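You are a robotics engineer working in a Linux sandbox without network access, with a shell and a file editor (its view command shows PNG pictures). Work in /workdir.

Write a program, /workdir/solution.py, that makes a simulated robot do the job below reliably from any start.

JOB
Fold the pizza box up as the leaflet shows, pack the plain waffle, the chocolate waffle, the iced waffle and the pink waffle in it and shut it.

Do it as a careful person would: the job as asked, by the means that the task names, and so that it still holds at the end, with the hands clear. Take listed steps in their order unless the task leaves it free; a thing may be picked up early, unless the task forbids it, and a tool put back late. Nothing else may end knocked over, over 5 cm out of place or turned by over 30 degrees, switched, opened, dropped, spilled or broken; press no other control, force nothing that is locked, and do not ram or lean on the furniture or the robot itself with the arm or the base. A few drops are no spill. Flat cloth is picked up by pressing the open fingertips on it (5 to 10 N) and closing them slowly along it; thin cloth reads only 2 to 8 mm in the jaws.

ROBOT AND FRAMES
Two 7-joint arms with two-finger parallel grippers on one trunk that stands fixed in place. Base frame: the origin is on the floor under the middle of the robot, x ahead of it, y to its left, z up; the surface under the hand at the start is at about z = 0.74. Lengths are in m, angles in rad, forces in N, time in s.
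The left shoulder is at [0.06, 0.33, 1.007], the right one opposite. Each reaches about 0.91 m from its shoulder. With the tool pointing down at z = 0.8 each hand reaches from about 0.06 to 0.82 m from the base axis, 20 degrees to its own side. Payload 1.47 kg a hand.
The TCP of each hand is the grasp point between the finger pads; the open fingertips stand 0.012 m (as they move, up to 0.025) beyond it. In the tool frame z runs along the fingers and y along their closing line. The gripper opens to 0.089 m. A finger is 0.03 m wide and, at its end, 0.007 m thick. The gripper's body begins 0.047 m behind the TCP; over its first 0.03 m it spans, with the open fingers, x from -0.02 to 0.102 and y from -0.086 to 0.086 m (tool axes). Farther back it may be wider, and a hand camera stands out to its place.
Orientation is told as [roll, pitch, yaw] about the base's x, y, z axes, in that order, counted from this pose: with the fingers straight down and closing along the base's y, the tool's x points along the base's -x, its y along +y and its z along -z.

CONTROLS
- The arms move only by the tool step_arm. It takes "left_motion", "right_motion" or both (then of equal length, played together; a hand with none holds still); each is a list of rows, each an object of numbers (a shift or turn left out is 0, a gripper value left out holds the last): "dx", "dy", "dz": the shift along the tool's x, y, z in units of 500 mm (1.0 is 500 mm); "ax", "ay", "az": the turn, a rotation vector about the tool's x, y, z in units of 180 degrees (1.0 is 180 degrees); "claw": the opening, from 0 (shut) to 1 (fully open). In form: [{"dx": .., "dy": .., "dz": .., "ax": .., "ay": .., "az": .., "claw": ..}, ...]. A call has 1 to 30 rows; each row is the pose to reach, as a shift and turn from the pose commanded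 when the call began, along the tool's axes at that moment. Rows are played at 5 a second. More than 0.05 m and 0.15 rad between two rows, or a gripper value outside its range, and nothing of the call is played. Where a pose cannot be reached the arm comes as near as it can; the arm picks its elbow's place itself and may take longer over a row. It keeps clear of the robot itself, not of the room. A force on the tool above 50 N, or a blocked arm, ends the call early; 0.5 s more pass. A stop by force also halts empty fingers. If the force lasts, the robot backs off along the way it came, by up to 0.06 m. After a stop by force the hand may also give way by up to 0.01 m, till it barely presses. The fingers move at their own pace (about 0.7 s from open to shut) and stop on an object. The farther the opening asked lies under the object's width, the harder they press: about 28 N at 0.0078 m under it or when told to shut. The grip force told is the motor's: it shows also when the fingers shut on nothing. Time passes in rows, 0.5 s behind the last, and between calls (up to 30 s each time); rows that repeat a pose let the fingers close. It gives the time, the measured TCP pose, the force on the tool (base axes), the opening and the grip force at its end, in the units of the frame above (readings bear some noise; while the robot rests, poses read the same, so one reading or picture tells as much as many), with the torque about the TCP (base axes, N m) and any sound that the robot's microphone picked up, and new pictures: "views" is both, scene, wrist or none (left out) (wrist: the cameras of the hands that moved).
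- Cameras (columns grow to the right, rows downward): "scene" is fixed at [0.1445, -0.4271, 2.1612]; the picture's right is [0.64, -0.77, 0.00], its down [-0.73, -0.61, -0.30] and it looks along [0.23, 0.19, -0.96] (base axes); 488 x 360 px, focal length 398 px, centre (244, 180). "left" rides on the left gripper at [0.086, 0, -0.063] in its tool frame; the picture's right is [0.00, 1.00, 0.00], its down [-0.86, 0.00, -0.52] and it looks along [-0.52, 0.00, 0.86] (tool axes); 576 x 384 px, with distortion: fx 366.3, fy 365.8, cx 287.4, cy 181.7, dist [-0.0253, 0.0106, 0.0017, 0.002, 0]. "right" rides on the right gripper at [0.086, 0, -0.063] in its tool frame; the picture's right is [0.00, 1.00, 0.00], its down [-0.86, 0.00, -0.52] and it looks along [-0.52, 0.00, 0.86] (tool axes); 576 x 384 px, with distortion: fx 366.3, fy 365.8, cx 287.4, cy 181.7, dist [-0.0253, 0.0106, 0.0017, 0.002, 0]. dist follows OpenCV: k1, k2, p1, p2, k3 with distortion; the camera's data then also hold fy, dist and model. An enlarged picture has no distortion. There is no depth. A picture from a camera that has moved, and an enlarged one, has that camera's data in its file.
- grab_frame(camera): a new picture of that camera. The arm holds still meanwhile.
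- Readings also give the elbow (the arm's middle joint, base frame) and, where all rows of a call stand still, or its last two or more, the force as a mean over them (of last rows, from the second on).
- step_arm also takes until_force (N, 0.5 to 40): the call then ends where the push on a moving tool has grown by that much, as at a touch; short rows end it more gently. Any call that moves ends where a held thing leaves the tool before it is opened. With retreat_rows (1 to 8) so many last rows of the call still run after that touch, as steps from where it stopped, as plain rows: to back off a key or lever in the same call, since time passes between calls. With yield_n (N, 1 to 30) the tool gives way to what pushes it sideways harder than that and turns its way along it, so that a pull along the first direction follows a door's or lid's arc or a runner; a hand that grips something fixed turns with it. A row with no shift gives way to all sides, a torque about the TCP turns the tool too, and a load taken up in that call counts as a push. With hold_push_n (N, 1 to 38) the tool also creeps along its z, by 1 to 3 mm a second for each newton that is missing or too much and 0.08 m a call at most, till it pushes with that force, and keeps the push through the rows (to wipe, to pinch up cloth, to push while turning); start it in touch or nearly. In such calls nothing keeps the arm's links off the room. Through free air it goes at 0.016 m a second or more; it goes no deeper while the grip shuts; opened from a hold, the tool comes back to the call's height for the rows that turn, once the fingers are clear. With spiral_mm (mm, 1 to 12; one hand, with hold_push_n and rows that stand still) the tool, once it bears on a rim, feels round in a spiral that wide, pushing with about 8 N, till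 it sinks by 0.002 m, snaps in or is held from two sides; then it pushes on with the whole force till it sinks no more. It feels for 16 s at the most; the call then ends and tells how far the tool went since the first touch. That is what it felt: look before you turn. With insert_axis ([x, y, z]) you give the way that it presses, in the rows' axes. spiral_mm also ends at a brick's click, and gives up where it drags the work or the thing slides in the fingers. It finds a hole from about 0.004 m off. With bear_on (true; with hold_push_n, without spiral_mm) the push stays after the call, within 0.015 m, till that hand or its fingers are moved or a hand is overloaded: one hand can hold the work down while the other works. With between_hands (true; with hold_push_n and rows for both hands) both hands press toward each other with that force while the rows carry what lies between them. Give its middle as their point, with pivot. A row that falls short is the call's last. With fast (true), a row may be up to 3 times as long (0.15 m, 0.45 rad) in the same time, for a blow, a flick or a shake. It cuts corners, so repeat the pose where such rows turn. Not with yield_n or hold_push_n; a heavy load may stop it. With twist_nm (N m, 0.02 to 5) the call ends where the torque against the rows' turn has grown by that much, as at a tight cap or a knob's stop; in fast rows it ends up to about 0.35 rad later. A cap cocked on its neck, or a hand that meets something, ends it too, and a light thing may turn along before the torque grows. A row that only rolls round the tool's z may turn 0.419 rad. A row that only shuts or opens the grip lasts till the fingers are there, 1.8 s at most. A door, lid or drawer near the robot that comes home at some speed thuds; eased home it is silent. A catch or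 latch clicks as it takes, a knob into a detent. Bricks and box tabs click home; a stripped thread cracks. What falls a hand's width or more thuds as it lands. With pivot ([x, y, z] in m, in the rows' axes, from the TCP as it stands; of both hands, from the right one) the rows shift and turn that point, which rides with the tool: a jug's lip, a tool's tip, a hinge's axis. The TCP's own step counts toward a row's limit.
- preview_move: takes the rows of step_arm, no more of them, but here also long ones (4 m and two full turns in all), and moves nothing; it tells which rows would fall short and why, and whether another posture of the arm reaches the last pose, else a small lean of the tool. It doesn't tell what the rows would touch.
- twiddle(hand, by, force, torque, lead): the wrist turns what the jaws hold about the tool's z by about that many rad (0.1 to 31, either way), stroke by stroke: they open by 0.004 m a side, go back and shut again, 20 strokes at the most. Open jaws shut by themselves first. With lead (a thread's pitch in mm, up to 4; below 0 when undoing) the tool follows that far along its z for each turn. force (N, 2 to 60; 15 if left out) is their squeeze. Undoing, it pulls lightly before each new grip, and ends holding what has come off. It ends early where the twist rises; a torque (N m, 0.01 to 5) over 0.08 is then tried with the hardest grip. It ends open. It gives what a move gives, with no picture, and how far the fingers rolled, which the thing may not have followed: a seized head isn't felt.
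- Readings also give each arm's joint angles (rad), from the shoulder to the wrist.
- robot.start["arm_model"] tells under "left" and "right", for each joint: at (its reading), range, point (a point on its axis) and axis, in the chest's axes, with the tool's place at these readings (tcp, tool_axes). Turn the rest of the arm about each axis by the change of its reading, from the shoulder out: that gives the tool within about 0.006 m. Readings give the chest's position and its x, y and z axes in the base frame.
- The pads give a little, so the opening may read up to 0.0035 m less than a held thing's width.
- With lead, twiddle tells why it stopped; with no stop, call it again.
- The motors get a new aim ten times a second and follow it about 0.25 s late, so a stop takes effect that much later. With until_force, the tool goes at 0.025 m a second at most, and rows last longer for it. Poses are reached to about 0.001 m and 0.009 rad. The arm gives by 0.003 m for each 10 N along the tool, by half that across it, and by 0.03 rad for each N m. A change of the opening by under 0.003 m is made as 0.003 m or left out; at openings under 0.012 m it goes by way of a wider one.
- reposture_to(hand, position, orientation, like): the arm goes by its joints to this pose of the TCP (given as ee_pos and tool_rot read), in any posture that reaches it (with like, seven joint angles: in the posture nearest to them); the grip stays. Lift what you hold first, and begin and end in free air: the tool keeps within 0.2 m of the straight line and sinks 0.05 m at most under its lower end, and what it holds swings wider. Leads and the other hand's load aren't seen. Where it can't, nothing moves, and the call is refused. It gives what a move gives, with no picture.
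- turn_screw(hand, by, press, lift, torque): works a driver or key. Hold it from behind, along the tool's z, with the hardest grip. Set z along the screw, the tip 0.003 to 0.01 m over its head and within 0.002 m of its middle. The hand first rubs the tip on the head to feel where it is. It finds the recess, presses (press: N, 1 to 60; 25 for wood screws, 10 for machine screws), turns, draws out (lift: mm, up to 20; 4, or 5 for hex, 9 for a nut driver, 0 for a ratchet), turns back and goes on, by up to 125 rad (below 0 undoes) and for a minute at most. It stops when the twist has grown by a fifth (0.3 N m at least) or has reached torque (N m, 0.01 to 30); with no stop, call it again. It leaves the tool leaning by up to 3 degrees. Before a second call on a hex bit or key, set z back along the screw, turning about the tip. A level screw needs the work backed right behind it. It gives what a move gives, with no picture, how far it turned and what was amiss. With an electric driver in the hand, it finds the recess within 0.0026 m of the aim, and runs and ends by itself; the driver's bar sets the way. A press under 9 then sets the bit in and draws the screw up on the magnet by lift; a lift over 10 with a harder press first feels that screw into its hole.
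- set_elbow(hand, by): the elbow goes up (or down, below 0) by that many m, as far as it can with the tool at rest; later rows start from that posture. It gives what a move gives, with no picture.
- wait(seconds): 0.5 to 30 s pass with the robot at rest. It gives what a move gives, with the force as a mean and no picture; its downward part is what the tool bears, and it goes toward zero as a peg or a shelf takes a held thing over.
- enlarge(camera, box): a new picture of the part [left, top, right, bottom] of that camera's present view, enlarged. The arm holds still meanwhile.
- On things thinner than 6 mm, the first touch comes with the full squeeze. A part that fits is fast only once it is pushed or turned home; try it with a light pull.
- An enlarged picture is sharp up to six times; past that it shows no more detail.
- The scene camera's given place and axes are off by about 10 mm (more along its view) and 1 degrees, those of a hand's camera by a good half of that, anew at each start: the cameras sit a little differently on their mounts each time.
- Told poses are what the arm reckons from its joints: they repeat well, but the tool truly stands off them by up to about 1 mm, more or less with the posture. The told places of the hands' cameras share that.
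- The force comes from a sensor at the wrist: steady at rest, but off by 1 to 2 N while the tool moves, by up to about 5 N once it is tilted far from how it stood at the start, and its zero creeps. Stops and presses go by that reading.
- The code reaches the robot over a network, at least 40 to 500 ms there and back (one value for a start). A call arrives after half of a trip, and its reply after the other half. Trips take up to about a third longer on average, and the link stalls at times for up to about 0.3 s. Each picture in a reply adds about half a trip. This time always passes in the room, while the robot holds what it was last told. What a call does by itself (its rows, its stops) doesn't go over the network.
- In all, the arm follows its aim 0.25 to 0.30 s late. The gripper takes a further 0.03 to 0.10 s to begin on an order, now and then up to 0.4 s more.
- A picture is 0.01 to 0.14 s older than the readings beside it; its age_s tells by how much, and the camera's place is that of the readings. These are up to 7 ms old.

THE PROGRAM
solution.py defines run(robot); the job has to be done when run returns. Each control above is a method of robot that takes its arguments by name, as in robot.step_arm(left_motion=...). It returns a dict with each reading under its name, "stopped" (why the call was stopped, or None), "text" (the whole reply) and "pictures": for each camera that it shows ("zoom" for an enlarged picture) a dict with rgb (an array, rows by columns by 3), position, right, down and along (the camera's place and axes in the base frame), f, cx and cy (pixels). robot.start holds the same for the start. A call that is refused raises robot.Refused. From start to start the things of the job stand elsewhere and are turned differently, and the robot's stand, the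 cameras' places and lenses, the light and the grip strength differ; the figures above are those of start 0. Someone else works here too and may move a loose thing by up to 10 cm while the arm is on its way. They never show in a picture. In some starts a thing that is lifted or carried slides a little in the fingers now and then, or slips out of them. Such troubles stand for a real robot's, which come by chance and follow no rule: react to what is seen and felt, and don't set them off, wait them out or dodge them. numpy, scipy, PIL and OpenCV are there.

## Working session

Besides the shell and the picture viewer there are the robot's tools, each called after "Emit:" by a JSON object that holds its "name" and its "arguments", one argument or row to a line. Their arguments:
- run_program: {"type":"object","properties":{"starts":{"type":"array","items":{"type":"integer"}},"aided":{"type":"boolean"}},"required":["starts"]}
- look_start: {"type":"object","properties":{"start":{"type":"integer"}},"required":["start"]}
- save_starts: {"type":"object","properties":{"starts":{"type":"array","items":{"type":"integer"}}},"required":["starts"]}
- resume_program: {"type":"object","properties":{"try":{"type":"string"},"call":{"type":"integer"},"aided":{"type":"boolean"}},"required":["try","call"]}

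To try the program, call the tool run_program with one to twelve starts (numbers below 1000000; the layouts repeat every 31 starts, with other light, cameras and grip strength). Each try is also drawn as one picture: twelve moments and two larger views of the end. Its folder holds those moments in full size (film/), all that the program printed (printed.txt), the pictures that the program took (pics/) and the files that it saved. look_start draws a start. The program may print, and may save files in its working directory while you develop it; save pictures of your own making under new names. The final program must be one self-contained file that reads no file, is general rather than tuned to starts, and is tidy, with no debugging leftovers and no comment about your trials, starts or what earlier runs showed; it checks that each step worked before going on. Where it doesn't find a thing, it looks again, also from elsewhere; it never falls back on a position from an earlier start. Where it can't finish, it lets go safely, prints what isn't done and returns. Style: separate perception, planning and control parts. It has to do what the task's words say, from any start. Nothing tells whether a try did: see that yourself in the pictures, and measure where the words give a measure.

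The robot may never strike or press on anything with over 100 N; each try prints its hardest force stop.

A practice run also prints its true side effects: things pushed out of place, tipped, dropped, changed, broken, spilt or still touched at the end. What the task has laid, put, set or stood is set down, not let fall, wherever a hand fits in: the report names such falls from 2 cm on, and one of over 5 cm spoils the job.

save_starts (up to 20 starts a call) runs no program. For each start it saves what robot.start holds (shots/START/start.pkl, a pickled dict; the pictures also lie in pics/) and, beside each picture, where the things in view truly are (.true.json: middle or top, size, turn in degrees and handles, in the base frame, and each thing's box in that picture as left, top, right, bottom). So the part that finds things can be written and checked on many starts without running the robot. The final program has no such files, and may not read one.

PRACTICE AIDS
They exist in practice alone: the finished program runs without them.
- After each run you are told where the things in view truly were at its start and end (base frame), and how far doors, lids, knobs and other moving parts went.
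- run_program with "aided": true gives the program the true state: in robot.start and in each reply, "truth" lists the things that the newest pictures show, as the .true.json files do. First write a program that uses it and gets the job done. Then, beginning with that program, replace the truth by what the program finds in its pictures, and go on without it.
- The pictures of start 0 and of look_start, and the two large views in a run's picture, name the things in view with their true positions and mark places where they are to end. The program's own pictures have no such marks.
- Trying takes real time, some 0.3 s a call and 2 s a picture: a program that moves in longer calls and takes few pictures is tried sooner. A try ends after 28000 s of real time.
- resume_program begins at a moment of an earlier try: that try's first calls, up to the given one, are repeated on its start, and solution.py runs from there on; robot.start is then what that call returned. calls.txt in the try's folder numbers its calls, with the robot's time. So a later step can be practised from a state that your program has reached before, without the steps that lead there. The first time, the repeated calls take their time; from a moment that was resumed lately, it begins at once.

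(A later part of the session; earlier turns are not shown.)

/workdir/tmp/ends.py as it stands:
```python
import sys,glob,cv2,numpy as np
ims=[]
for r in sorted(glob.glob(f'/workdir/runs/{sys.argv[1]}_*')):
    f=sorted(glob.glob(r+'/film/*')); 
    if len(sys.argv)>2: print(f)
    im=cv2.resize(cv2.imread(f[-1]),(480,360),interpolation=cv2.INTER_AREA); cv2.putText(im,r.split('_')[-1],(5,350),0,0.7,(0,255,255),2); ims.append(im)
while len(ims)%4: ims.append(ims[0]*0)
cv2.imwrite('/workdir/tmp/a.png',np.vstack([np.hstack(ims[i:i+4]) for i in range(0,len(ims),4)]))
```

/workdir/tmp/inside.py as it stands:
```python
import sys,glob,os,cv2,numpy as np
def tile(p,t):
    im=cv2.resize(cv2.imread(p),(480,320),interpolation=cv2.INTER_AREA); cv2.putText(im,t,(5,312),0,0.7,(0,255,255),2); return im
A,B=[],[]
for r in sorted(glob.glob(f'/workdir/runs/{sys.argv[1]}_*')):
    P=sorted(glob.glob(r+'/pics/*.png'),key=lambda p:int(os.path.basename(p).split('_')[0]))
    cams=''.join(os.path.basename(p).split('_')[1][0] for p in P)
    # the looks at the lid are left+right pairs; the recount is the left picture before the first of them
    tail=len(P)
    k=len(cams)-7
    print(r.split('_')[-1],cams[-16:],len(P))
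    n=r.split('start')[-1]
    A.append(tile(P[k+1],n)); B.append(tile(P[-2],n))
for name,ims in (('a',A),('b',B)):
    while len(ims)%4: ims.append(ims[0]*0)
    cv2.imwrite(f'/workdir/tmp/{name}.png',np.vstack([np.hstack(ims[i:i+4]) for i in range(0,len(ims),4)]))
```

View /workdir/tmp/a.png

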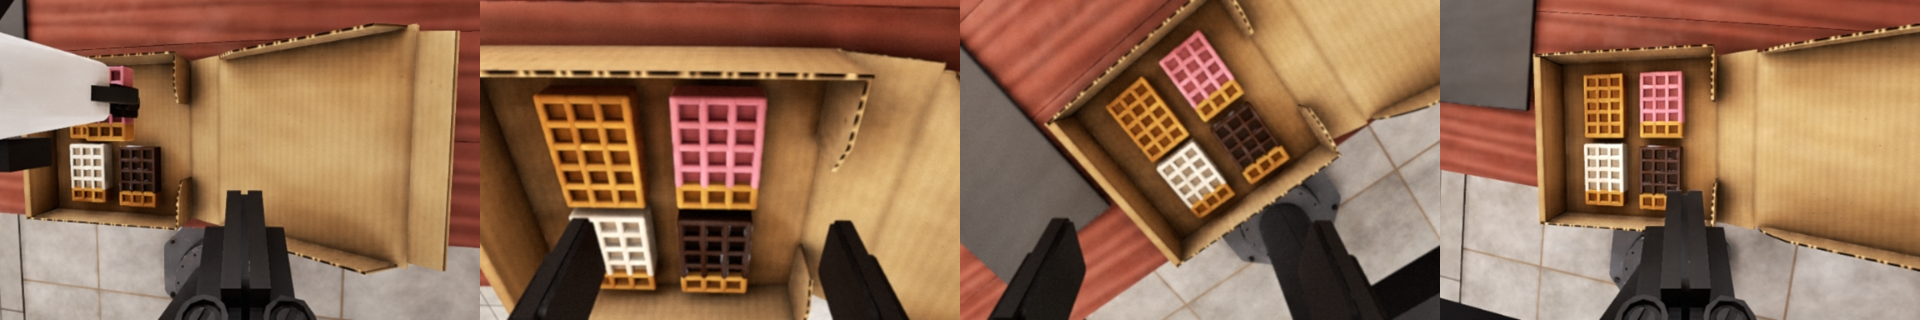

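Emit:
{"name": "run_program", "arguments": {
  "starts": [1243,1246,1248,1254,1257,1258,1259,1261,1266,1267,1269,1270],
  "aided": false
}}

```text
start 1243: the program ran to its end; ended at 910 s after 412 calls; force stops 0; side effects: none; picture: runs/112_start1243/film.png
truly, at the start (base frame, m): pizza box middle [0.636, -0.312, 0.741], turned -160.0 degrees; plain waffle middle [0.696, 0.089, 0.757], turned 39.0 degrees; pizza box inside top [0.637, -0.314, 0.743], turned -160.0 degrees; chocolate waffle middle [0.625, 0.037, 0.757], turned 34.0 degrees; iced waffle middle [0.623, 0.19, 0.757], turned 32.0 degrees; pink waffle middle [0.552, 0.139, 0.757], turned 38.0 degrees; pizza box right front ear middle [0.473, -0.23, 0.741], turned to -0.0 degrees (shut 90.0, open 0.0); pizza box right side middle [0.518, -0.355, 0.741], turned to 0.0 degrees (shut 90.0, open 0.0); pizza box wall top middle [0.583, -0.163, 0.741], turned to 0.0 degrees (shut 90.0, open 0.0); pizza box inner wall middle [0.573, -0.138, 0.741], turned to 0.0 degrees (shut 90.0, open 0.0); pizza box front wall middle [0.592, -0.189, 0.741], turned to -0.0 degrees (shut 90.0, open 0.0); waffle board middle [0.624, 0.114, 0.744], turned 36.0 degrees; pizza box right back ear middle [0.563, -0.477, 0.741], turned to 0.0 degrees (shut 90.0, open 0.0); pizza box left front ear middle [0.709, -0.145, 0.741], turned to -0.0 degrees (shut 90.0, open 0.0)
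truly, at the end (base frame, m): pizza box middle [0.504, -0.139, 0.741], turned 159.0 degrees; pizza box inside top [0.503, -0.14, 0.743], turned 159.0 degrees; pizza box back wall middle [0.465, -0.239, 0.766], turned to 87.5 degrees (shut 90.0, open 0.0); pizza box lid middle [0.501, -0.145, 0.788], turned to 93.6 degrees (shut 90.0, open 0.0); pizza box left lid wing middle [0.59, -0.177, 0.769], turned to 98.2 degrees (shut 90.0, open 0.0); pizza box left side middle [0.599, -0.175, 0.766], turned to 89.8 degrees (shut 90.0, open 0.0)
truly, parts that move: pizza box right front ear turns from 90 (shut) to 0 (open) degrees: -0 at the start, -78.7 to 165 on the way, 89.6 at the end; pizza box right side turns from 90 (shut) to 0 (open) degrees: 0 at the start, 0 to 161.2 on the way, 90 at the end; pizza box wall top turns from 90 (shut) to 0 (open) degrees: 0 at the start, 0 to 96.4 on the way, 90.5 at the end; pizza box inner wall turns from 90 (shut) to 0 (open) degrees: 0 at the start, 0 to 108.4 on the way, 88.6 at the end; pizza box front wall turns from 90 (shut) to 0 (open) degrees: -0 at the start, -0 to 90.7 on the way, 89.4 at the end; pizza box right back ear turns from 90 (shut) to 0 (open) degrees: 0 at the start, -78.7 to 169.7 on the way, 89.4 at the end; pizza box left front ear turns from 90 (shut) to 0 (open) degrees: -0 at the start, -78.9 to 166.2 on the way, 89.6 at the end; pizza box right lid wing turns from 90 (shut) to 0 (open) degrees: 0 at the start, 0 to 172 on the way, 96 at the end
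done: the box is folded, packed and shut

start 1246: the program ran to its end; ended at 967 s after 439 calls; force stops 0; side effects: none; picture: runs/112_start1246/film.png
truly, at the start (base frame, m): pizza box middle [0.655, -0.243, 0.741], turned 177.0 degrees; plain waffle middle [0.582, 0.041, 0.757], turned -55.0 degrees; pizza box inside top [0.654, -0.245, 0.743], turned 177.0 degrees; chocolate waffle middle [0.535, 0.115, 0.757], turned -60.0 degrees; iced waffle middle [0.688, 0.107, 0.757], turned -62.0 degrees; pink waffle middle [0.641, 0.182, 0.757], turned -56.0 degrees; waffle board middle [0.611, 0.111, 0.744], turned -58.0 degrees; pizza box right side middle [0.529, -0.236, 0.741], turned to 0.0 degrees (shut 90.0, open 0.0); pizza box right front ear middle [0.537, -0.103, 0.741], turned to -0.0 degrees (shut 90.0, open 0.0); pizza box inner wall middle [0.665, -0.058, 0.741], turned to 0.0 degrees (shut 90.0, open 0.0); pizza box wall top middle [0.664, -0.085, 0.741], turned to 0.0 degrees (shut 90.0, open 0.0); pizza box right back ear middle [0.522, -0.366, 0.741], turned to 0.0 degrees (shut 90.0, open 0.0); pizza box front wall middle [0.662, -0.112, 0.741], turned to -0.0 degrees (shut 90.0, open 0.0); pizza box back wall middle [0.647, -0.373, 0.741], turned to -0.0 degrees (shut 90.0, open 0.0)
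truly, at the end (base frame, m): pizza box middle [0.522, -0.174, 0.741], turned 152.0 degrees; pizza box inside top [0.521, -0.175, 0.743], turned 152.0 degrees; pizza box back wall middle [0.471, -0.269, 0.766], turned to 87.5 degrees (shut 90.0, open 0.0); pizza box lid middle [0.519, -0.18, 0.788], turned to 93.6 degrees (shut 90.0, open 0.0); pizza box left lid wing middle [0.603, -0.222, 0.769], turned to 97.9 degrees (shut 90.0, open 0.0); pizza box left side middle [0.612, -0.222, 0.766], turned to 90.1 degrees (shut 90.0, open 0.0); pizza box right lid wing middle [0.436, -0.133, 0.769], turned to 95.3 degrees (shut 90.0, open 0.0)
truly, parts that move: pizza box right side turns from 90 (shut) to 0 (open) degrees: 0 at the start, 0 to 161.3 on the way, 89.9 at the end; pizza box right front ear turns from 90 (shut) to 0 (open) degrees: -0 at the start, -78.9 to 165.7 on the way, 89.6 at the end; pizza box inner wall turns from 90 (shut) to 0 (open) degrees: 0 at the start, 0 to 108.5 on the way, 88.8 at the end; pizza box wall top turns from 90 (shut) to 0 (open) degrees: 0 at the start, 0 to 97.3 on the way, 90.3 at the end; pizza box right back ear turns from 90 (shut) to 0 (open) degrees: 0 at the start, -78.9 to 172 on the way, 89.4 at the end; pizza box front wall turns from 90 (shut) to 0 (open) degrees: -0 at the start, -0 to 90.6 on the way, 89.4 at the end; pizza box back wall turns from 90 (shut) to 0 (open) degrees: -0 at the start, -0 to 90.5 on the way, 87.5 at the end; pizza box right lid wing turns from 90 (shut) to 0 (open) degrees: 0 at the start, 0 to 172 on the way, 95.3 at the end
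done: the box is folded, packed and shut

start 1248: the program ran to its end; ended at 900 s after 413 calls; force stops 0; side effects: none; picture: runs/112_start1248/film.png
truly, at the start (base frame, m): pizza box middle [0.593, -0.136, 0.741], turned 173.0 degrees; plain waffle middle [0.555, 0.139, 0.757], turned -86.0 degrees; pizza box inside top [0.593, -0.138, 0.743], turned 173.0 degrees; chocolate waffle middle [0.554, 0.227, 0.757], turned -91.0 degrees; iced waffle middle [0.68, 0.14, 0.757], turned -93.0 degrees; pink waffle middle [0.679, 0.228, 0.757], turned -87.0 degrees; pizza box right side middle [0.468, -0.12, 0.741], turned to 0.0 degrees (shut 90.0, open 0.0); pizza box right back ear middle [0.452, -0.249, 0.741], turned to 0.0 degrees (shut 90.0, open 0.0); pizza box right front ear middle [0.485, 0.011, 0.741], turned to -0.0 degrees (shut 90.0, open 0.0); pizza box back wall middle [0.576, -0.266, 0.741], turned to -0.0 degrees (shut 90.0, open 0.0); pizza box front wall middle [0.61, -0.006, 0.741], turned to -0.0 degrees (shut 90.0, open 0.0); pizza box wall top middle [0.613, 0.021, 0.741], turned to 0.0 degrees (shut 90.0, open 0.0); pizza box inner wall middle [0.617, 0.048, 0.741], turned to 0.0 degrees (shut 90.0, open 0.0); pizza box right lid wing middle [0.445, -0.379, 0.741], turned to 0.0 degrees (shut 90.0, open 0.0); pizza box left side middle [0.718, -0.152, 0.741], turned to 0.0 degrees (shut 90.0, open 0.0); pizza box lid middle [0.56, -0.39, 0.741], turned to 0.0 degrees (shut 90.0, open 0.0)
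truly, at the end (base frame, m): pizza box middle [0.414, -0.056, 0.741], turned -173.0 degrees; pizza box inside top [0.415, -0.058, 0.743], turned -173.0 degrees; pizza box back wall middle [0.428, -0.163, 0.766], turned to 87.4 degrees (shut 90.0, open 0.0); pizza box left back ear middle [0.502, -0.149, 0.766], turned to 89.4 degrees (shut 90.0, open 0.0)
truly, parts that move: pizza box right side turns from 90 (shut) to 0 (open) degrees: 0 at the start, 0 to 161.2 on the way, 90.2 at the end; pizza box right back ear turns from 90 (shut) to 0 (open) degrees: 0 at the start, -78.9 to 171.6 on the way, 89.4 at the end; pizza box right front ear turns from 90 (shut) to 0 (open) degrees: -0 at the start, -78.9 to 164.7 on the way, 89.6 at the end; pizza box back wall turns from 90 (shut) to 0 (open) degrees: -0 at the start, -0 to 90.5 on the way, 87.4 at the end; pizza box front wall turns from 90 (shut) to 0 (open) degrees: -0 at the start, -0.1 to 90.9 on the way, 89.4 at the end; pizza box wall top turns from 90 (shut) to 0 (open) degrees: 0 at the start, 0 to 96.7 on the way, 90.9 at the end; pizza box inner wall turns from 90 (shut) to 0 (open) degrees: 0 at the start, 0 to 107.8 on the way, 88.3 at the end; pizza box right lid wing turns from 90 (shut) to 0 (open) degrees: 0 at the start, 0 to 172 on the way, 95.8 at the end
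done: the box is folded, packed and shut

start 1254: the program ran to its end; ended at 901 s after 402 calls; force stops 0; side effects: none; picture: runs/112_start1254/film.png
truly, at the start (base frame, m): pizza box middle [0.574, -0.201, 0.741], turned -173.0 degrees; plain waffle middle [0.57, 0.103, 0.757], turned -62.0 degrees; pizza box inside top [0.574, -0.203, 0.743], turned -173.0 degrees; chocolate waffle middle [0.533, 0.183, 0.757], turned -67.0 degrees; iced waffle middle [0.684, 0.156, 0.757], turned -69.0 degrees; pink waffle middle [0.647, 0.236, 0.757], turned -63.0 degrees; pizza box right front ear middle [0.434, -0.085, 0.741], turned to -0.0 degrees (shut 90.0, open 0.0); pizza box right side middle [0.449, -0.216, 0.741], turned to 0.0 degrees (shut 90.0, open 0.0); pizza box front wall middle [0.558, -0.071, 0.741], turned to -0.0 degrees (shut 90.0, open 0.0); pizza box wall top middle [0.555, -0.044, 0.741], turned to 0.0 degrees (shut 90.0, open 0.0); waffle board middle [0.608, 0.17, 0.744], turned -65.0 degrees; pizza box inner wall middle [0.552, -0.017, 0.741], turned to 0.0 degrees (shut 90.0, open 0.0); pizza box right back ear middle [0.465, -0.346, 0.741], turned to 0.0 degrees (shut 90.0, open 0.0); pizza box back wall middle [0.59, -0.331, 0.741], turned to -0.0 degrees (shut 90.0, open 0.0); pizza box left front ear middle [0.683, -0.054, 0.741], turned to -0.0 degrees (shut 90.0, open 0.0); pizza box left side middle [0.699, -0.186, 0.741], turned to 0.0 degrees (shut 90.0, open 0.0)
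truly, at the end (base frame, m): pizza box middle [0.468, -0.119, 0.741], turned -166.0 degrees; pizza box inside top [0.469, -0.121, 0.743], turned -166.0 degrees; pizza box back wall middle [0.495, -0.223, 0.766], turned to 87.5 degrees (shut 90.0, open 0.0); pizza box lid middle [0.47, -0.126, 0.787], turned to 93.8 degrees (shut 90.0, open 0.0); pizza box right lid wing middle [0.377, -0.146, 0.768], turned to 95.5 degrees (shut 90.0, open 0.0)
truly, parts that move: pizza box right front ear turns from 90 (shut) to 0 (open) degrees: -0 at the start, -78.7 to 167.3 on the way, 89.6 at the end; pizza box right side turns from 90 (shut) to 0 (open) degrees: 0 at the start, 0 to 161.1 on the way, 90 at the end; pizza box front wall turns from 90 (shut) to 0 (open) degrees: -0 at the start, -0 to 90.7 on the way, 89.4 at the end; pizza box wall top turns from 90 (shut) to 0 (open) degrees: 0 at the start, 0 to 96.4 on the way, 90.9 at the end; pizza box inner wall turns from 90 (shut) to 0 (open) degrees: 0 at the start, 0 to 108.2 on the way, 88.2 at the end; pizza box right back ear turns from 90 (shut) to 0 (open) degrees: 0 at the start, -78.6 to 171.3 on the way, 89.4 at the end; pizza box back wall turns from 90 (shut) to 0 (open) degrees: -0 at the start, -0.1 to 90.5 on the way, 87.5 at the end; pizza box left front ear turns from 90 (shut) to 0 (open) degrees: -0 at the start, -78.9 to 164.5 on the way, 89.6 at the end
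trying again: the pink waffle isn't held by its middle
done: the box is folded, packed and shut

start 1257: the program ran to its end; ended at 991 s after 450 calls; force stops 0; side effects: none; picture: runs/112_start1257/film.png
truly, at the start (base frame, m): pizza box middle [0.42, -0.226, 0.741], turned 159.0 degrees; plain waffle middle [0.571, 0.113, 0.757], turned -82.0 degrees; pizza box inside top [0.419, -0.228, 0.743], turned 159.0 degrees; chocolate waffle middle [0.563, 0.2, 0.757], turned -87.0 degrees; iced waffle middle [0.696, 0.124, 0.757], turned -89.0 degrees; pink waffle middle [0.688, 0.212, 0.757], turned -83.0 degrees; pizza box front wall middle [0.467, -0.105, 0.741], turned to -0.0 degrees (shut 90.0, open 0.0); pizza box right side middle [0.303, -0.181, 0.741], turned to 0.0 degrees (shut 90.0, open 0.0); pizza box wall top middle [0.477, -0.079, 0.741], turned to 0.0 degrees (shut 90.0, open 0.0); pizza box left side middle [0.537, -0.272, 0.741], turned to 0.0 degrees (shut 90.0, open 0.0); pizza box back wall middle [0.372, -0.348, 0.741], turned to -0.0 degrees (shut 90.0, open 0.0); waffle board middle [0.629, 0.162, 0.744], turned -85.0 degrees; pizza box right front ear middle [0.351, -0.057, 0.741], turned to -0.0 degrees (shut 90.0, open 0.0); pizza box inner wall middle [0.487, -0.054, 0.741], turned to 0.0 degrees (shut 90.0, open 0.0); pizza box left front ear middle [0.585, -0.149, 0.741], turned to -0.0 degrees (shut 90.0, open 0.0); pizza box right back ear middle [0.255, -0.302, 0.741], turned to 0.0 degrees (shut 90.0, open 0.0)
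truly, at the end (base frame, m): pizza box middle [0.415, -0.119, 0.741], turned 173.0 degrees; pizza box inside top [0.415, -0.121, 0.743], turned 173.0 degrees; pizza box left back ear middle [0.477, -0.231, 0.766], turned to 89.4 degrees (shut 90.0, open 0.0); pizza box back wall middle [0.402, -0.226, 0.766], turned to 87.4 degrees (shut 90.0, open 0.0); pizza box lid middle [0.414, -0.126, 0.789], turned to 92.7 degrees (shut 90.0, open 0.0); pizza box left lid wing middle [0.509, -0.135, 0.77], turned to 97.6 degrees (shut 90.0, open 0.0)
truly, parts that move: pizza box front wall turns from 90 (shut) to 0 (open) degrees: -0 at the start, -0 to 91.2 on the way, 89.4 at the end; pizza box right side turns from 90 (shut) to 0 (open) degrees: 0 at the start, 0 to 161.4 on the way, 90 at the end; pizza box wall top turns from 90 (shut) to 0 (open) degrees: 0 at the start, 0 to 96.8 on the way, 90.6 at the end; pizza box left side turns from 90 (shut) to 0 (open) degrees: 0 at the start, 0 to 161.6 on the way, 89.9 at the end; pizza box back wall turns from 90 (shut) to 0 (open) degrees: -0 at the start, -0 to 90.5 on the way, 87.4 at the end; pizza box right front ear turns from 90 (shut) to 0 (open) degrees: -0 at the start, -78.9 to 163 on the way, 89.6 at the end; pizza box inner wall turns from 90 (shut) to 0 (open) degrees: 0 at the start, 0 to 108.1 on the way, 88.6 at the end; pizza box left front ear turns from 90 (shut) to 0 (open) degrees: -0 at the start, -78.9 to 165.4 on the way, 89.6 at the end
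trying again: the chocolate waffle isn't in the fingers
done: the box is folded, packed and shut

start 1258: the program ran to its end; ended at 945 s after 428 calls; force stops 0; side effects: none; picture: runs/112_start1258/film.png
truly, at the start (base frame, m): pizza box middle [0.653, -0.196, 0.741], turned 166.0 degrees; plain waffle middle [0.626, 0.147, 0.757], turned 19.0 degrees; pizza box inside top [0.652, -0.198, 0.743], turned 166.0 degrees; chocolate waffle middle [0.541, 0.122, 0.757], turned 14.0 degrees; iced waffle middle [0.591, 0.267, 0.757], turned 12.0 degrees; pink waffle middle [0.506, 0.242, 0.757], turned 18.0 degrees; waffle board middle [0.566, 0.195, 0.744], turned 16.0 degrees; pizza box right side middle [0.531, -0.166, 0.741], turned to 0.0 degrees (shut 90.0, open 0.0); pizza box right back ear middle [0.499, -0.292, 0.741], turned to 0.0 degrees (shut 90.0, open 0.0); pizza box right front ear middle [0.563, -0.037, 0.741], turned to -0.0 degrees (shut 90.0, open 0.0); pizza box back wall middle [0.621, -0.323, 0.741], turned to -0.0 degrees (shut 90.0, open 0.0); pizza box front wall middle [0.684, -0.069, 0.741], turned to -0.0 degrees (shut 90.0, open 0.0); pizza box wall top middle [0.691, -0.043, 0.741], turned to 0.0 degrees (shut 90.0, open 0.0); pizza box right lid wing middle [0.477, -0.42, 0.741], turned to 0.0 degrees (shut 90.0, open 0.0); pizza box inner wall middle [0.697, -0.017, 0.741], turned to 0.0 degrees (shut 90.0, open 0.0)
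truly, at the end (base frame, m): pizza box middle [0.504, -0.098, 0.741], turned -166.0 degrees; pizza box inside top [0.504, -0.099, 0.743], turned -166.0 degrees; pizza box back wall middle [0.53, -0.202, 0.766], turned to 87.5 degrees (shut 90.0, open 0.0); waffle board middle [0.566, 0.195, 0.744], turned 16.0 degrees
truly, parts that move: pizza box right side turns from 90 (shut) to 0 (open) degrees: 0 at the start, 0 to 161.4 on the way, 90 at the end; pizza box right back ear turns from 90 (shut) to 0 (open) degrees: 0 at the start, -78.9 to 170 on the way, 89.4 at the end; pizza box right front ear turns from 90 (shut) to 0 (open) degrees: -0 at the start, -78.9 to 167.8 on the way, 89.6 at the end; pizza box back wall turns from 90 (shut) to 0 (open) degrees: -0 at the start, -0 to 90.5 on the way, 87.5 at the end; pizza box front wall turns from 90 (shut) to 0 (open) degrees: -0 at the start, -0 to 90.6 on the way, 89.4 at the end; pizza box wall top turns from 90 (shut) to 0 (open) degrees: 0 at the start, 0 to 97.3 on the way, 90.6 at the end; pizza box right lid wing turns from 90 (shut) to 0 (open) degrees: 0 at the start, 0 to 172 on the way, 95.7 at the end; pizza box inner wall turns from 90 (shut) to 0 (open) degrees: 0 at the start, 0 to 109 on the way, 88.6 at the end
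done: the box is folded, packed and shut

start 1259: the program ran to its end; ended at 868 s after 393 calls; force stops 0; side effects: none; picture: runs/112_start1259/film.png
truly, at the start (base frame, m): pizza box middle [0.563, -0.231, 0.741], turned 167.0 degrees; plain waffle middle [0.648, 0.186, 0.757], turned -168.0 degrees; pizza box inside top [0.563, -0.232, 0.743], turned 167.0 degrees; chocolate waffle middle [0.735, 0.2, 0.757], turned -173.0 degrees; iced waffle middle [0.667, 0.063, 0.757], turned -175.0 degrees; pink waffle middle [0.754, 0.076, 0.757], turned -169.0 degrees; pizza box right side middle [0.441, -0.202, 0.741], turned to 0.0 degrees (shut 90.0, open 0.0); pizza box right front ear middle [0.47, -0.073, 0.741], turned to -0.0 degrees (shut 90.0, open 0.0); pizza box right back ear middle [0.412, -0.329, 0.741], turned to 0.0 degrees (shut 90.0, open 0.0); pizza box front wall middle [0.592, -0.103, 0.741], turned to -0.0 degrees (shut 90.0, open 0.0); pizza box back wall middle [0.534, -0.358, 0.741], turned to -0.0 degrees (shut 90.0, open 0.0); pizza box wall top middle [0.598, -0.076, 0.741], turned to -0.0 degrees (shut 90.0, open 0.0); pizza box inner wall middle [0.604, -0.05, 0.741], turned to 0.0 degrees (shut 90.0, open 0.0); pizza box right lid wing middle [0.392, -0.458, 0.741], turned to 0.0 degrees (shut 90.0, open 0.0); pizza box left side middle [0.686, -0.259, 0.741], turned to 0.0 degrees (shut 90.0, open 0.0); waffle board middle [0.701, 0.131, 0.744], turned -171.0 degrees
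truly, at the end (base frame, m): pizza box middle [0.502, -0.016, 0.741], turned -172.0 degrees; pizza box inside top [0.502, -0.017, 0.743], turned -172.0 degrees
truly, parts that move: pizza box right side turns from 90 (shut) to 0 (open) degrees: 0 at the start, 0 to 161.1 on the way, 90.1 at the end; pizza box right front ear turns from 90 (shut) to 0 (open) degrees: -0 at the start, -78.4 to 164.1 on the way, 89.6 at the end; pizza box right back ear turns from 90 (shut) to 0 (open) degrees: 0 at the start, -78.4 to 169.9 on the way, 89.4 at the end; pizza box front wall turns from 90 (shut) to 0 (open) degrees: -0 at the start, -0 to 91.1 on the way, 89.4 at the end; pizza box back wall turns from 90 (shut) to 0 (open) degrees: -0 at the start, -0 to 90.5 on the way, 87.4 at the end; pizza box wall top turns from 90 (shut) to 0 (open) degrees: -0 at the start, -0 to 96.6 on the way, 90.5 at the end; pizza box inner wall turns from 90 (shut) to 0 (open) degrees: 0 at the start, 0 to 107.8 on the way, 88.6 at the end; pizza box right lid wing turns from 90 (shut) to 0 (open) degrees: 0 at the start, 0 to 172 on the way, 95.7 at the end
done: the box is folded, packed and shut

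start 1261: the program ran to its end; ended at 963 s after 401 calls; force stops 0; side effects: none; picture: runs/112_start1261/film.png
truly, at the start (base frame, m): pizza box middle [0.503, -0.113, 0.741], turned 180.0 degrees; plain waffle middle [0.554, 0.261, 0.757], turned 6.0 degrees; pizza box inside top [0.503, -0.115, 0.743], turned 180.0 degrees; chocolate waffle middle [0.466, 0.256, 0.757], turned 1.0 degrees; iced waffle middle [0.547, 0.386, 0.757], turned -1.0 degrees; pink waffle middle [0.459, 0.381, 0.757], turned 5.0 degrees; waffle board middle [0.506, 0.321, 0.744], turned 3.0 degrees; pizza box front wall middle [0.503, 0.018, 0.741], turned to -0.0 degrees (shut 90.0, open 0.0); pizza box wall top middle [0.503, 0.045, 0.741], turned to 0.0 degrees (shut 90.0, open 0.0); pizza box inner wall middle [0.503, 0.072, 0.741], turned to 0.0 degrees (shut 90.0, open 0.0); pizza box right front ear middle [0.378, 0.02, 0.741], turned to -0.0 degrees (shut 90.0, open 0.0); pizza box right side middle [0.378, -0.113, 0.741], turned to 0.0 degrees (shut 90.0, open 0.0); pizza box left front ear middle [0.629, 0.02, 0.741], turned to -0.0 degrees (shut 90.0, open 0.0); pizza box left side middle [0.629, -0.113, 0.741], turned to 0.0 degrees (shut 90.0, open 0.0); pizza box back wall middle [0.503, -0.244, 0.741], turned to -0.0 degrees (shut 90.0, open 0.0); pizza box right back ear middle [0.378, -0.243, 0.741], turned to 0.0 degrees (shut 90.0, open 0.0)
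truly, at the end (base frame, m): pizza box middle [0.513, 0.008, 0.741], turned -173.0 degrees; pizza box inside top [0.513, 0.006, 0.743], turned -173.0 degrees; waffle board middle [0.506, 0.321, 0.744], turned 3.0 degrees
truly, parts that move: pizza box front wall turns from 90 (shut) to 0 (open) degrees: -0 at the start, -0 to 91 on the way, 89.4 at the end; pizza box wall top turns from 90 (shut) to 0 (open) degrees: 0 at the start, 0 to 96.6 on the way, 91.1 at the end; pizza box inner wall turns from 90 (shut) to 0 (open) degrees: 0 at the start, 0 to 107.8 on the way, 88.1 at the end; pizza box right front ear turns from 90 (shut) to 0 (open) degrees: -0 at the start, -78.9 to 165 on the way, 89.6 at the end; pizza box right side turns from 90 (shut) to 0 (open) degrees: 0 at the start, 0 to 161.6 on the way, 89.4 at the end; pizza box left front ear turns from 90 (shut) to 0 (open) degrees: -0 at the start, -78.9 to 165.3 on the way, 89.6 at the end; pizza box left side turns from 90 (shut) to 0 (open) degrees: 0 at the start, 0 to 161.2 on the way, 89.8 at the end; pizza box back wall turns from 90 (shut) to 0 (open) degrees: -0 at the start, -0 to 90.5 on the way, 87.5 at the end
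trying again: the iced waffle isn't held by its middle
done: the box is folded, packed and shut

start 1266: the program ran to its end; ended at 1000 s after 458 calls; force stops 0; side effects: none; picture: runs/112_start1266/film.png
truly, at the start (base frame, m): pizza box middle [0.523, -0.247, 0.741], turned -164.0 degrees; plain waffle middle [0.533, 0.082, 0.757], turned -10.0 degrees; pizza box inside top [0.524, -0.248, 0.743], turned -164.0 degrees; chocolate waffle middle [0.447, 0.101, 0.757], turned -15.0 degrees; iced waffle middle [0.56, 0.204, 0.757], turned -17.0 degrees; pink waffle middle [0.475, 0.223, 0.757], turned -11.0 degrees; pizza box front wall middle [0.488, -0.121, 0.741], turned to -0.0 degrees (shut 90.0, open 0.0); pizza box wall top middle [0.481, -0.094, 0.741], turned to 0.0 degrees (shut 90.0, open 0.0); pizza box inner wall middle [0.474, -0.068, 0.741], turned to 0.0 degrees (shut 90.0, open 0.0); pizza box right front ear middle [0.367, -0.153, 0.741], turned to -0.0 degrees (shut 90.0, open 0.0); pizza box right side middle [0.402, -0.28, 0.741], turned to 0.0 degrees (shut 90.0, open 0.0); pizza box left front ear middle [0.609, -0.086, 0.741], turned to -0.0 degrees (shut 90.0, open 0.0); waffle board middle [0.504, 0.152, 0.744], turned -13.0 degrees; pizza box left side middle [0.644, -0.213, 0.741], turned to 0.0 degrees (shut 90.0, open 0.0); pizza box back wall middle [0.558, -0.373, 0.741], turned to -0.0 degrees (shut 90.0, open 0.0); pizza box right back ear middle [0.437, -0.406, 0.741], turned to 0.0 degrees (shut 90.0, open 0.0)
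truly, at the end (base frame, m): pizza box inside top [0.455, -0.158, 0.743], turned 173.0 degrees; pizza box back wall middle [0.441, -0.263, 0.766], turned to 87.5 degrees (shut 90.0, open 0.0); pizza box lid middle [0.454, -0.164, 0.787], turned to 93.9 degrees (shut 90.0, open 0.0); pizza box left lid wing middle [0.548, -0.173, 0.768], turned to 97.5 degrees (shut 90.0, open 0.0); pizza box left side middle [0.556, -0.169, 0.766], turned to 89.8 degrees (shut 90.0, open 0.0); pizza box right lid wing middle [0.36, -0.149, 0.768], turned to 95.1 degrees (shut 90.0, open 0.0)
truly, parts that move: pizza box front wall turns from 90 (shut) to 0 (open) degrees: -0 at the start, -0 to 90.9 on the way, 89.4 at the end; pizza box wall top turns from 90 (shut) to 0 (open) degrees: 0 at the start, 0 to 96.8 on the way, 90.6 at the end; pizza box inner wall turns from 90 (shut) to 0 (open) degrees: 0 at the start, 0 to 108.6 on the way, 88.5 at the end; pizza box right front ear turns from 90 (shut) to 0 (open) degrees: -0 at the start, -78.8 to 161.7 on the way, 89.6 at the end; pizza box right side turns from 90 (shut) to 0 (open) degrees: 0 at the start, 0 to 161.2 on the way, 90 at the end; pizza box left front ear turns from 90 (shut) to 0 (open) degrees: -0 at the start, -78.9 to 166 on the way, 89.6 at the end; pizza box left side turns from 90 (shut) to 0 (open) degrees: 0 at the start, 0 to 161.2 on the way, 89.8 at the end; pizza box back wall turns from 90 (shut) to 0 (open) degrees: -0 at the start, -0.1 to 90.5 on the way, 87.5 at the end
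trying again: the pink waffle isn't in the fingers
done: the box is folded, packed and shut

start 1267: the program ran to its end; ended at 1213 s after 470 calls; force stops 1, the hardest at 50 N; side effects: none; picture: runs/112_start1267/film.png
truly, at the start (base frame, m): pizza box middle [0.426, -0.229, 0.741], turned -173.0 degrees; plain waffle middle [0.554, 0.193, 0.757], turned 113.0 degrees; pizza box inside top [0.426, -0.231, 0.743], turned -173.0 degrees; chocolate waffle middle [0.585, 0.111, 0.757], turned 108.0 degrees; iced waffle middle [0.437, 0.15, 0.757], turned 106.0 degrees; pink waffle middle [0.467, 0.067, 0.757], turned 112.0 degrees; waffle board middle [0.511, 0.13, 0.744], turned 110.0 degrees; pizza box right side middle [0.301, -0.243, 0.741], turned to 0.0 degrees (shut 90.0, open 0.0); pizza box front wall middle [0.411, -0.099, 0.741], turned to -0.0 degrees (shut 90.0, open 0.0); pizza box back wall middle [0.441, -0.359, 0.741], turned to -0.0 degrees (shut 90.0, open 0.0); pizza box left side middle [0.551, -0.215, 0.741], turned to 0.0 degrees (shut 90.0, open 0.0); pizza box wall top middle [0.408, -0.072, 0.741], turned to 0.0 degrees (shut 90.0, open 0.0); pizza box right front ear middle [0.286, -0.112, 0.741], turned to -0.0 degrees (shut 90.0, open 0.0); pizza box inner wall middle [0.405, -0.045, 0.741], turned to 0.0 degrees (shut 90.0, open 0.0); pizza box right back ear middle [0.316, -0.373, 0.741], turned to 0.0 degrees (shut 90.0, open 0.0); pizza box left front ear middle [0.535, -0.083, 0.741], turned to -0.0 degrees (shut 90.0, open 0.0)
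truly, at the end (base frame, m): pizza box inside top [0.406, -0.158, 0.743], turned -166.0 degrees; pizza box back wall middle [0.431, -0.261, 0.766], turned to 87.5 degrees (shut 90.0, open 0.0); pizza box lid middle [0.407, -0.164, 0.788], turned to 93.3 degrees (shut 90.0, open 0.0); pizza box leaflet middle [0.793, -0.348, 0.873], turned -80.0 degrees; pizza box right lid wing middle [0.314, -0.183, 0.769], turned to 97.5 degrees (shut 90.0, open 0.0); pizza box left lid wing middle [0.497, -0.138, 0.769], turned to 98.8 degrees (shut 90.0, open 0.0); pizza box right side middle [0.306, -0.181, 0.766], turned to 89.8 degrees (shut 90.0, open 0.0); pizza box left side middle [0.504, -0.132, 0.766], turned to 90.2 degrees (shut 90.0, open 0.0)
truly, parts that move: pizza box right side turns from 90 (shut) to 0 (open) degrees: 0 at the start, 0 to 161.2 on the way, 89.8 at the end; pizza box front wall turns from 90 (shut) to 0 (open) degrees: -0 at the start, -0 to 90.7 on the way, 89.4 at the end; pizza box back wall turns from 90 (shut) to 0 (open) degrees: -0 at the start, -0 to 90.5 on the way, 87.5 at the end; pizza box left side turns from 90 (shut) to 0 (open) degrees: 0 at the start, 0 to 161.4 on the way, 90.2 at the end; pizza box wall top turns from 90 (shut) to 0 (open) degrees: 0 at the start, 0 to 96.9 on the way, 91 at the end; pizza box right front ear turns from 90 (shut) to 0 (open) degrees: -0 at the start, -78.8 to 162.9 on the way, 89.6 at the end; pizza box inner wall turns from 90 (shut) to 0 (open) degrees: 0 at the start, 0 to 108.4 on the way, 88.1 at the end; pizza box right back ear turns from 90 (shut) to 0 (open) degrees: 0 at the start, -78.8 to 169 on the way, 89.4 at the end
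trying again: a move was stopped in row 7 (right hand): the force on the tool passed its limit at 50 N (the readings are from after the stop); the commanded pose is now the measured one
trying again: the plain waffle isn't held by its middle
done: the box is folded, packed and shut

start 1269: the program ran to its end; ended at 996 s after 385 calls; force stops 0; side effects: none; picture: runs/112_start1269/film.png
truly, at the start (base frame, m): pizza box middle [0.593, -0.23, 0.741], turned 168.0 degrees; plain waffle middle [0.807, 0.191, 0.757], turned 92.0 degrees; pizza box inside top [0.593, -0.231, 0.743], turned 168.0 degrees; chocolate waffle middle [0.805, 0.103, 0.757], turned 87.0 degrees; iced waffle middle [0.682, 0.194, 0.757], turned 85.0 degrees; pink waffle middle [0.68, 0.106, 0.757], turned 91.0 degrees; pizza box right side middle [0.47, -0.203, 0.741], turned to 0.0 degrees (shut 90.0, open 0.0); pizza box right front ear middle [0.499, -0.074, 0.741], turned to -0.0 degrees (shut 90.0, open 0.0); pizza box right back ear middle [0.443, -0.33, 0.741], turned to 0.0 degrees (shut 90.0, open 0.0); pizza box front wall middle [0.621, -0.102, 0.741], turned to -0.0 degrees (shut 90.0, open 0.0); pizza box back wall middle [0.565, -0.358, 0.741], turned to -0.0 degrees (shut 90.0, open 0.0); pizza box wall top middle [0.627, -0.075, 0.741], turned to 0.0 degrees (shut 90.0, open 0.0); pizza box inner wall middle [0.632, -0.049, 0.741], turned to 0.0 degrees (shut 90.0, open 0.0); pizza box right lid wing middle [0.425, -0.459, 0.741], turned to 0.0 degrees (shut 90.0, open 0.0); pizza box left side middle [0.716, -0.256, 0.741], turned to 0.0 degrees (shut 90.0, open 0.0); waffle board middle [0.744, 0.149, 0.744], turned 89.0 degrees
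truly, at the end (base frame, m): pizza box middle [0.535, -0.077, 0.741], turned -180.0 degrees; pizza box inside top [0.535, -0.079, 0.743], turned -180.0 degrees; pizza box back wall middle [0.535, -0.185, 0.766], turned to 87.5 degrees (shut 90.0, open 0.0)
truly, parts that move: pizza box right side turns from 90 (shut) to 0 (open) degrees: 0 at the start, 0 to 161.2 on the way, 90.2 at the end; pizza box right front ear turns from 90 (shut) to 0 (open) degrees: -0 at the start, -78.8 to 166.2 on the way, 89.6 at the end; pizza box right back ear turns from 90 (shut) to 0 (open) degrees: 0 at the start, -78.8 to 171.4 on the way, 89.4 at the end; pizza box front wall turns from 90 (shut) to 0 (open) degrees: -0 at the start, -0 to 90.7 on the way, 89.4 at the end; pizza box back wall turns from 90 (shut) to 0 (open) degrees: -0 at the start, -0.2 to 90.5 on the way, 87.5 at the end; pizza box wall top turns from 90 (shut) to 0 (open) degrees: 0 at the start, 0 to 96.8 on the way, 90.8 at the end; pizza box inner wall turns from 90 (shut) to 0 (open) degrees: 0 at the start, 0 to 108.3 on the way, 88.3 at the end; pizza box right lid wing turns from 90 (shut) to 0 (open) degrees: 0 at the start, 0 to 172 on the way, 97 at the end
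done: the box is folded, packed and shut

start 1270: the program ran to its end; ended at 939 s after 427 calls; force stops 0; side effects: none; picture: runs/112_start1270/film.png
truly, at the start (base frame, m): pizza box middle [0.46, -0.209, 0.741], turned -179.0 degrees; plain waffle middle [0.736, 0.215, 0.757], turned 87.0 degrees; pizza box inside top [0.46, -0.211, 0.743], turned -179.0 degrees; chocolate waffle middle [0.726, 0.127, 0.757], turned 82.0 degrees; iced waffle middle [0.611, 0.228, 0.757], turned 80.0 degrees; pink waffle middle [0.602, 0.141, 0.757], turned 86.0 degrees; pizza box right side middle [0.334, -0.212, 0.741], turned to 0.0 degrees (shut 90.0, open 0.0); pizza box front wall middle [0.457, -0.078, 0.741], turned to -0.0 degrees (shut 90.0, open 0.0); pizza box inner wall middle [0.456, -0.024, 0.741], turned to 0.0 degrees (shut 90.0, open 0.0); pizza box back wall middle [0.462, -0.34, 0.741], turned to -0.0 degrees (shut 90.0, open 0.0); pizza box right front ear middle [0.331, -0.079, 0.741], turned to -0.0 degrees (shut 90.0, open 0.0); pizza box wall top middle [0.456, -0.051, 0.741], turned to 0.0 degrees (shut 90.0, open 0.0); pizza box right back ear middle [0.337, -0.342, 0.741], turned to 0.0 degrees (shut 90.0, open 0.0); pizza box left side middle [0.585, -0.207, 0.741], turned to 0.0 degrees (shut 90.0, open 0.0); waffle board middle [0.669, 0.178, 0.744], turned 84.0 degrees; pizza box left front ear middle [0.582, -0.074, 0.741], turned to -0.0 degrees (shut 90.0, open 0.0)
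truly, at the end (base frame, m): pizza box middle [0.421, -0.038, 0.741], turned -173.0 degrees; pizza box inside top [0.421, -0.04, 0.743], turned -173.0 degrees; pizza box back wall middle [0.434, -0.145, 0.766], turned to 87.4 degrees (shut 90.0, open 0.0)
truly, parts that move: pizza box right side turns from 90 (shut) to 0 (open) degrees: 0 at the start, 0 to 161.1 on the way, 90 at the end; pizza box front wall turns from 90 (shut) to 0 (open) degrees: -0 at the start, -0 to 91 on the way, 89.4 at the end; pizza box inner wall turns from 90 (shut) to 0 (open) degrees: 0 at the start, 0 to 108.2 on the way, 87.8 at the end; pizza box back wall turns from 90 (shut) to 0 (open) degrees: -0 at the start, -0.1 to 90.5 on the way, 87.4 at the end; pizza box right front ear turns from 90 (shut) to 0 (open) degrees: -0 at the start, -78.4 to 164.3 on the way, 89.6 at the end; pizza box wall top turns from 90 (shut) to 0 (open) degrees: 0 at the start, 0 to 96.8 on the way, 91.3 at the end; pizza box right back ear turns from 90 (shut) to 0 (open) degrees: 0 at the start, -78.4 to 169.1 on the way, 89.4 at the end; pizza box left side turns from 90 (shut) to 0 (open) degrees: 0 at the start, 0 to 161.3 on the way, 89.8 at the end
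trying again: the pink waffle isn't where it was
done: the box is folded, packed and shut
```

```bash
cd /workdir && python3 tmp/inside.py 112 >/dev/null && cp tmp/a.png tmp/c.png && python3 - <<'E'
import cv2,numpy as np
a,b=cv2.imread('/workdir/tmp/c.png'),cv2.imread('/workdir/tmp/b.png')
cv2.imwrite('/workdir/tmp/c.png',cv2.resize(np.vstack([a,b]),None,fx=0.75,fy=0.75,interpolation=cv2.INTER_AREA))
E
python3 tmp/ends.py 112; python3 -c "
import cv2; a=cv2.imread('/workdir/tmp/a.png'); cv2.imwrite('/workdir/tmp/a.png',cv2.resize(a,None,fx=0.7,fy=0.7,interpolation=cv2.INTER_AREA))"
```

```text
(no output)
```

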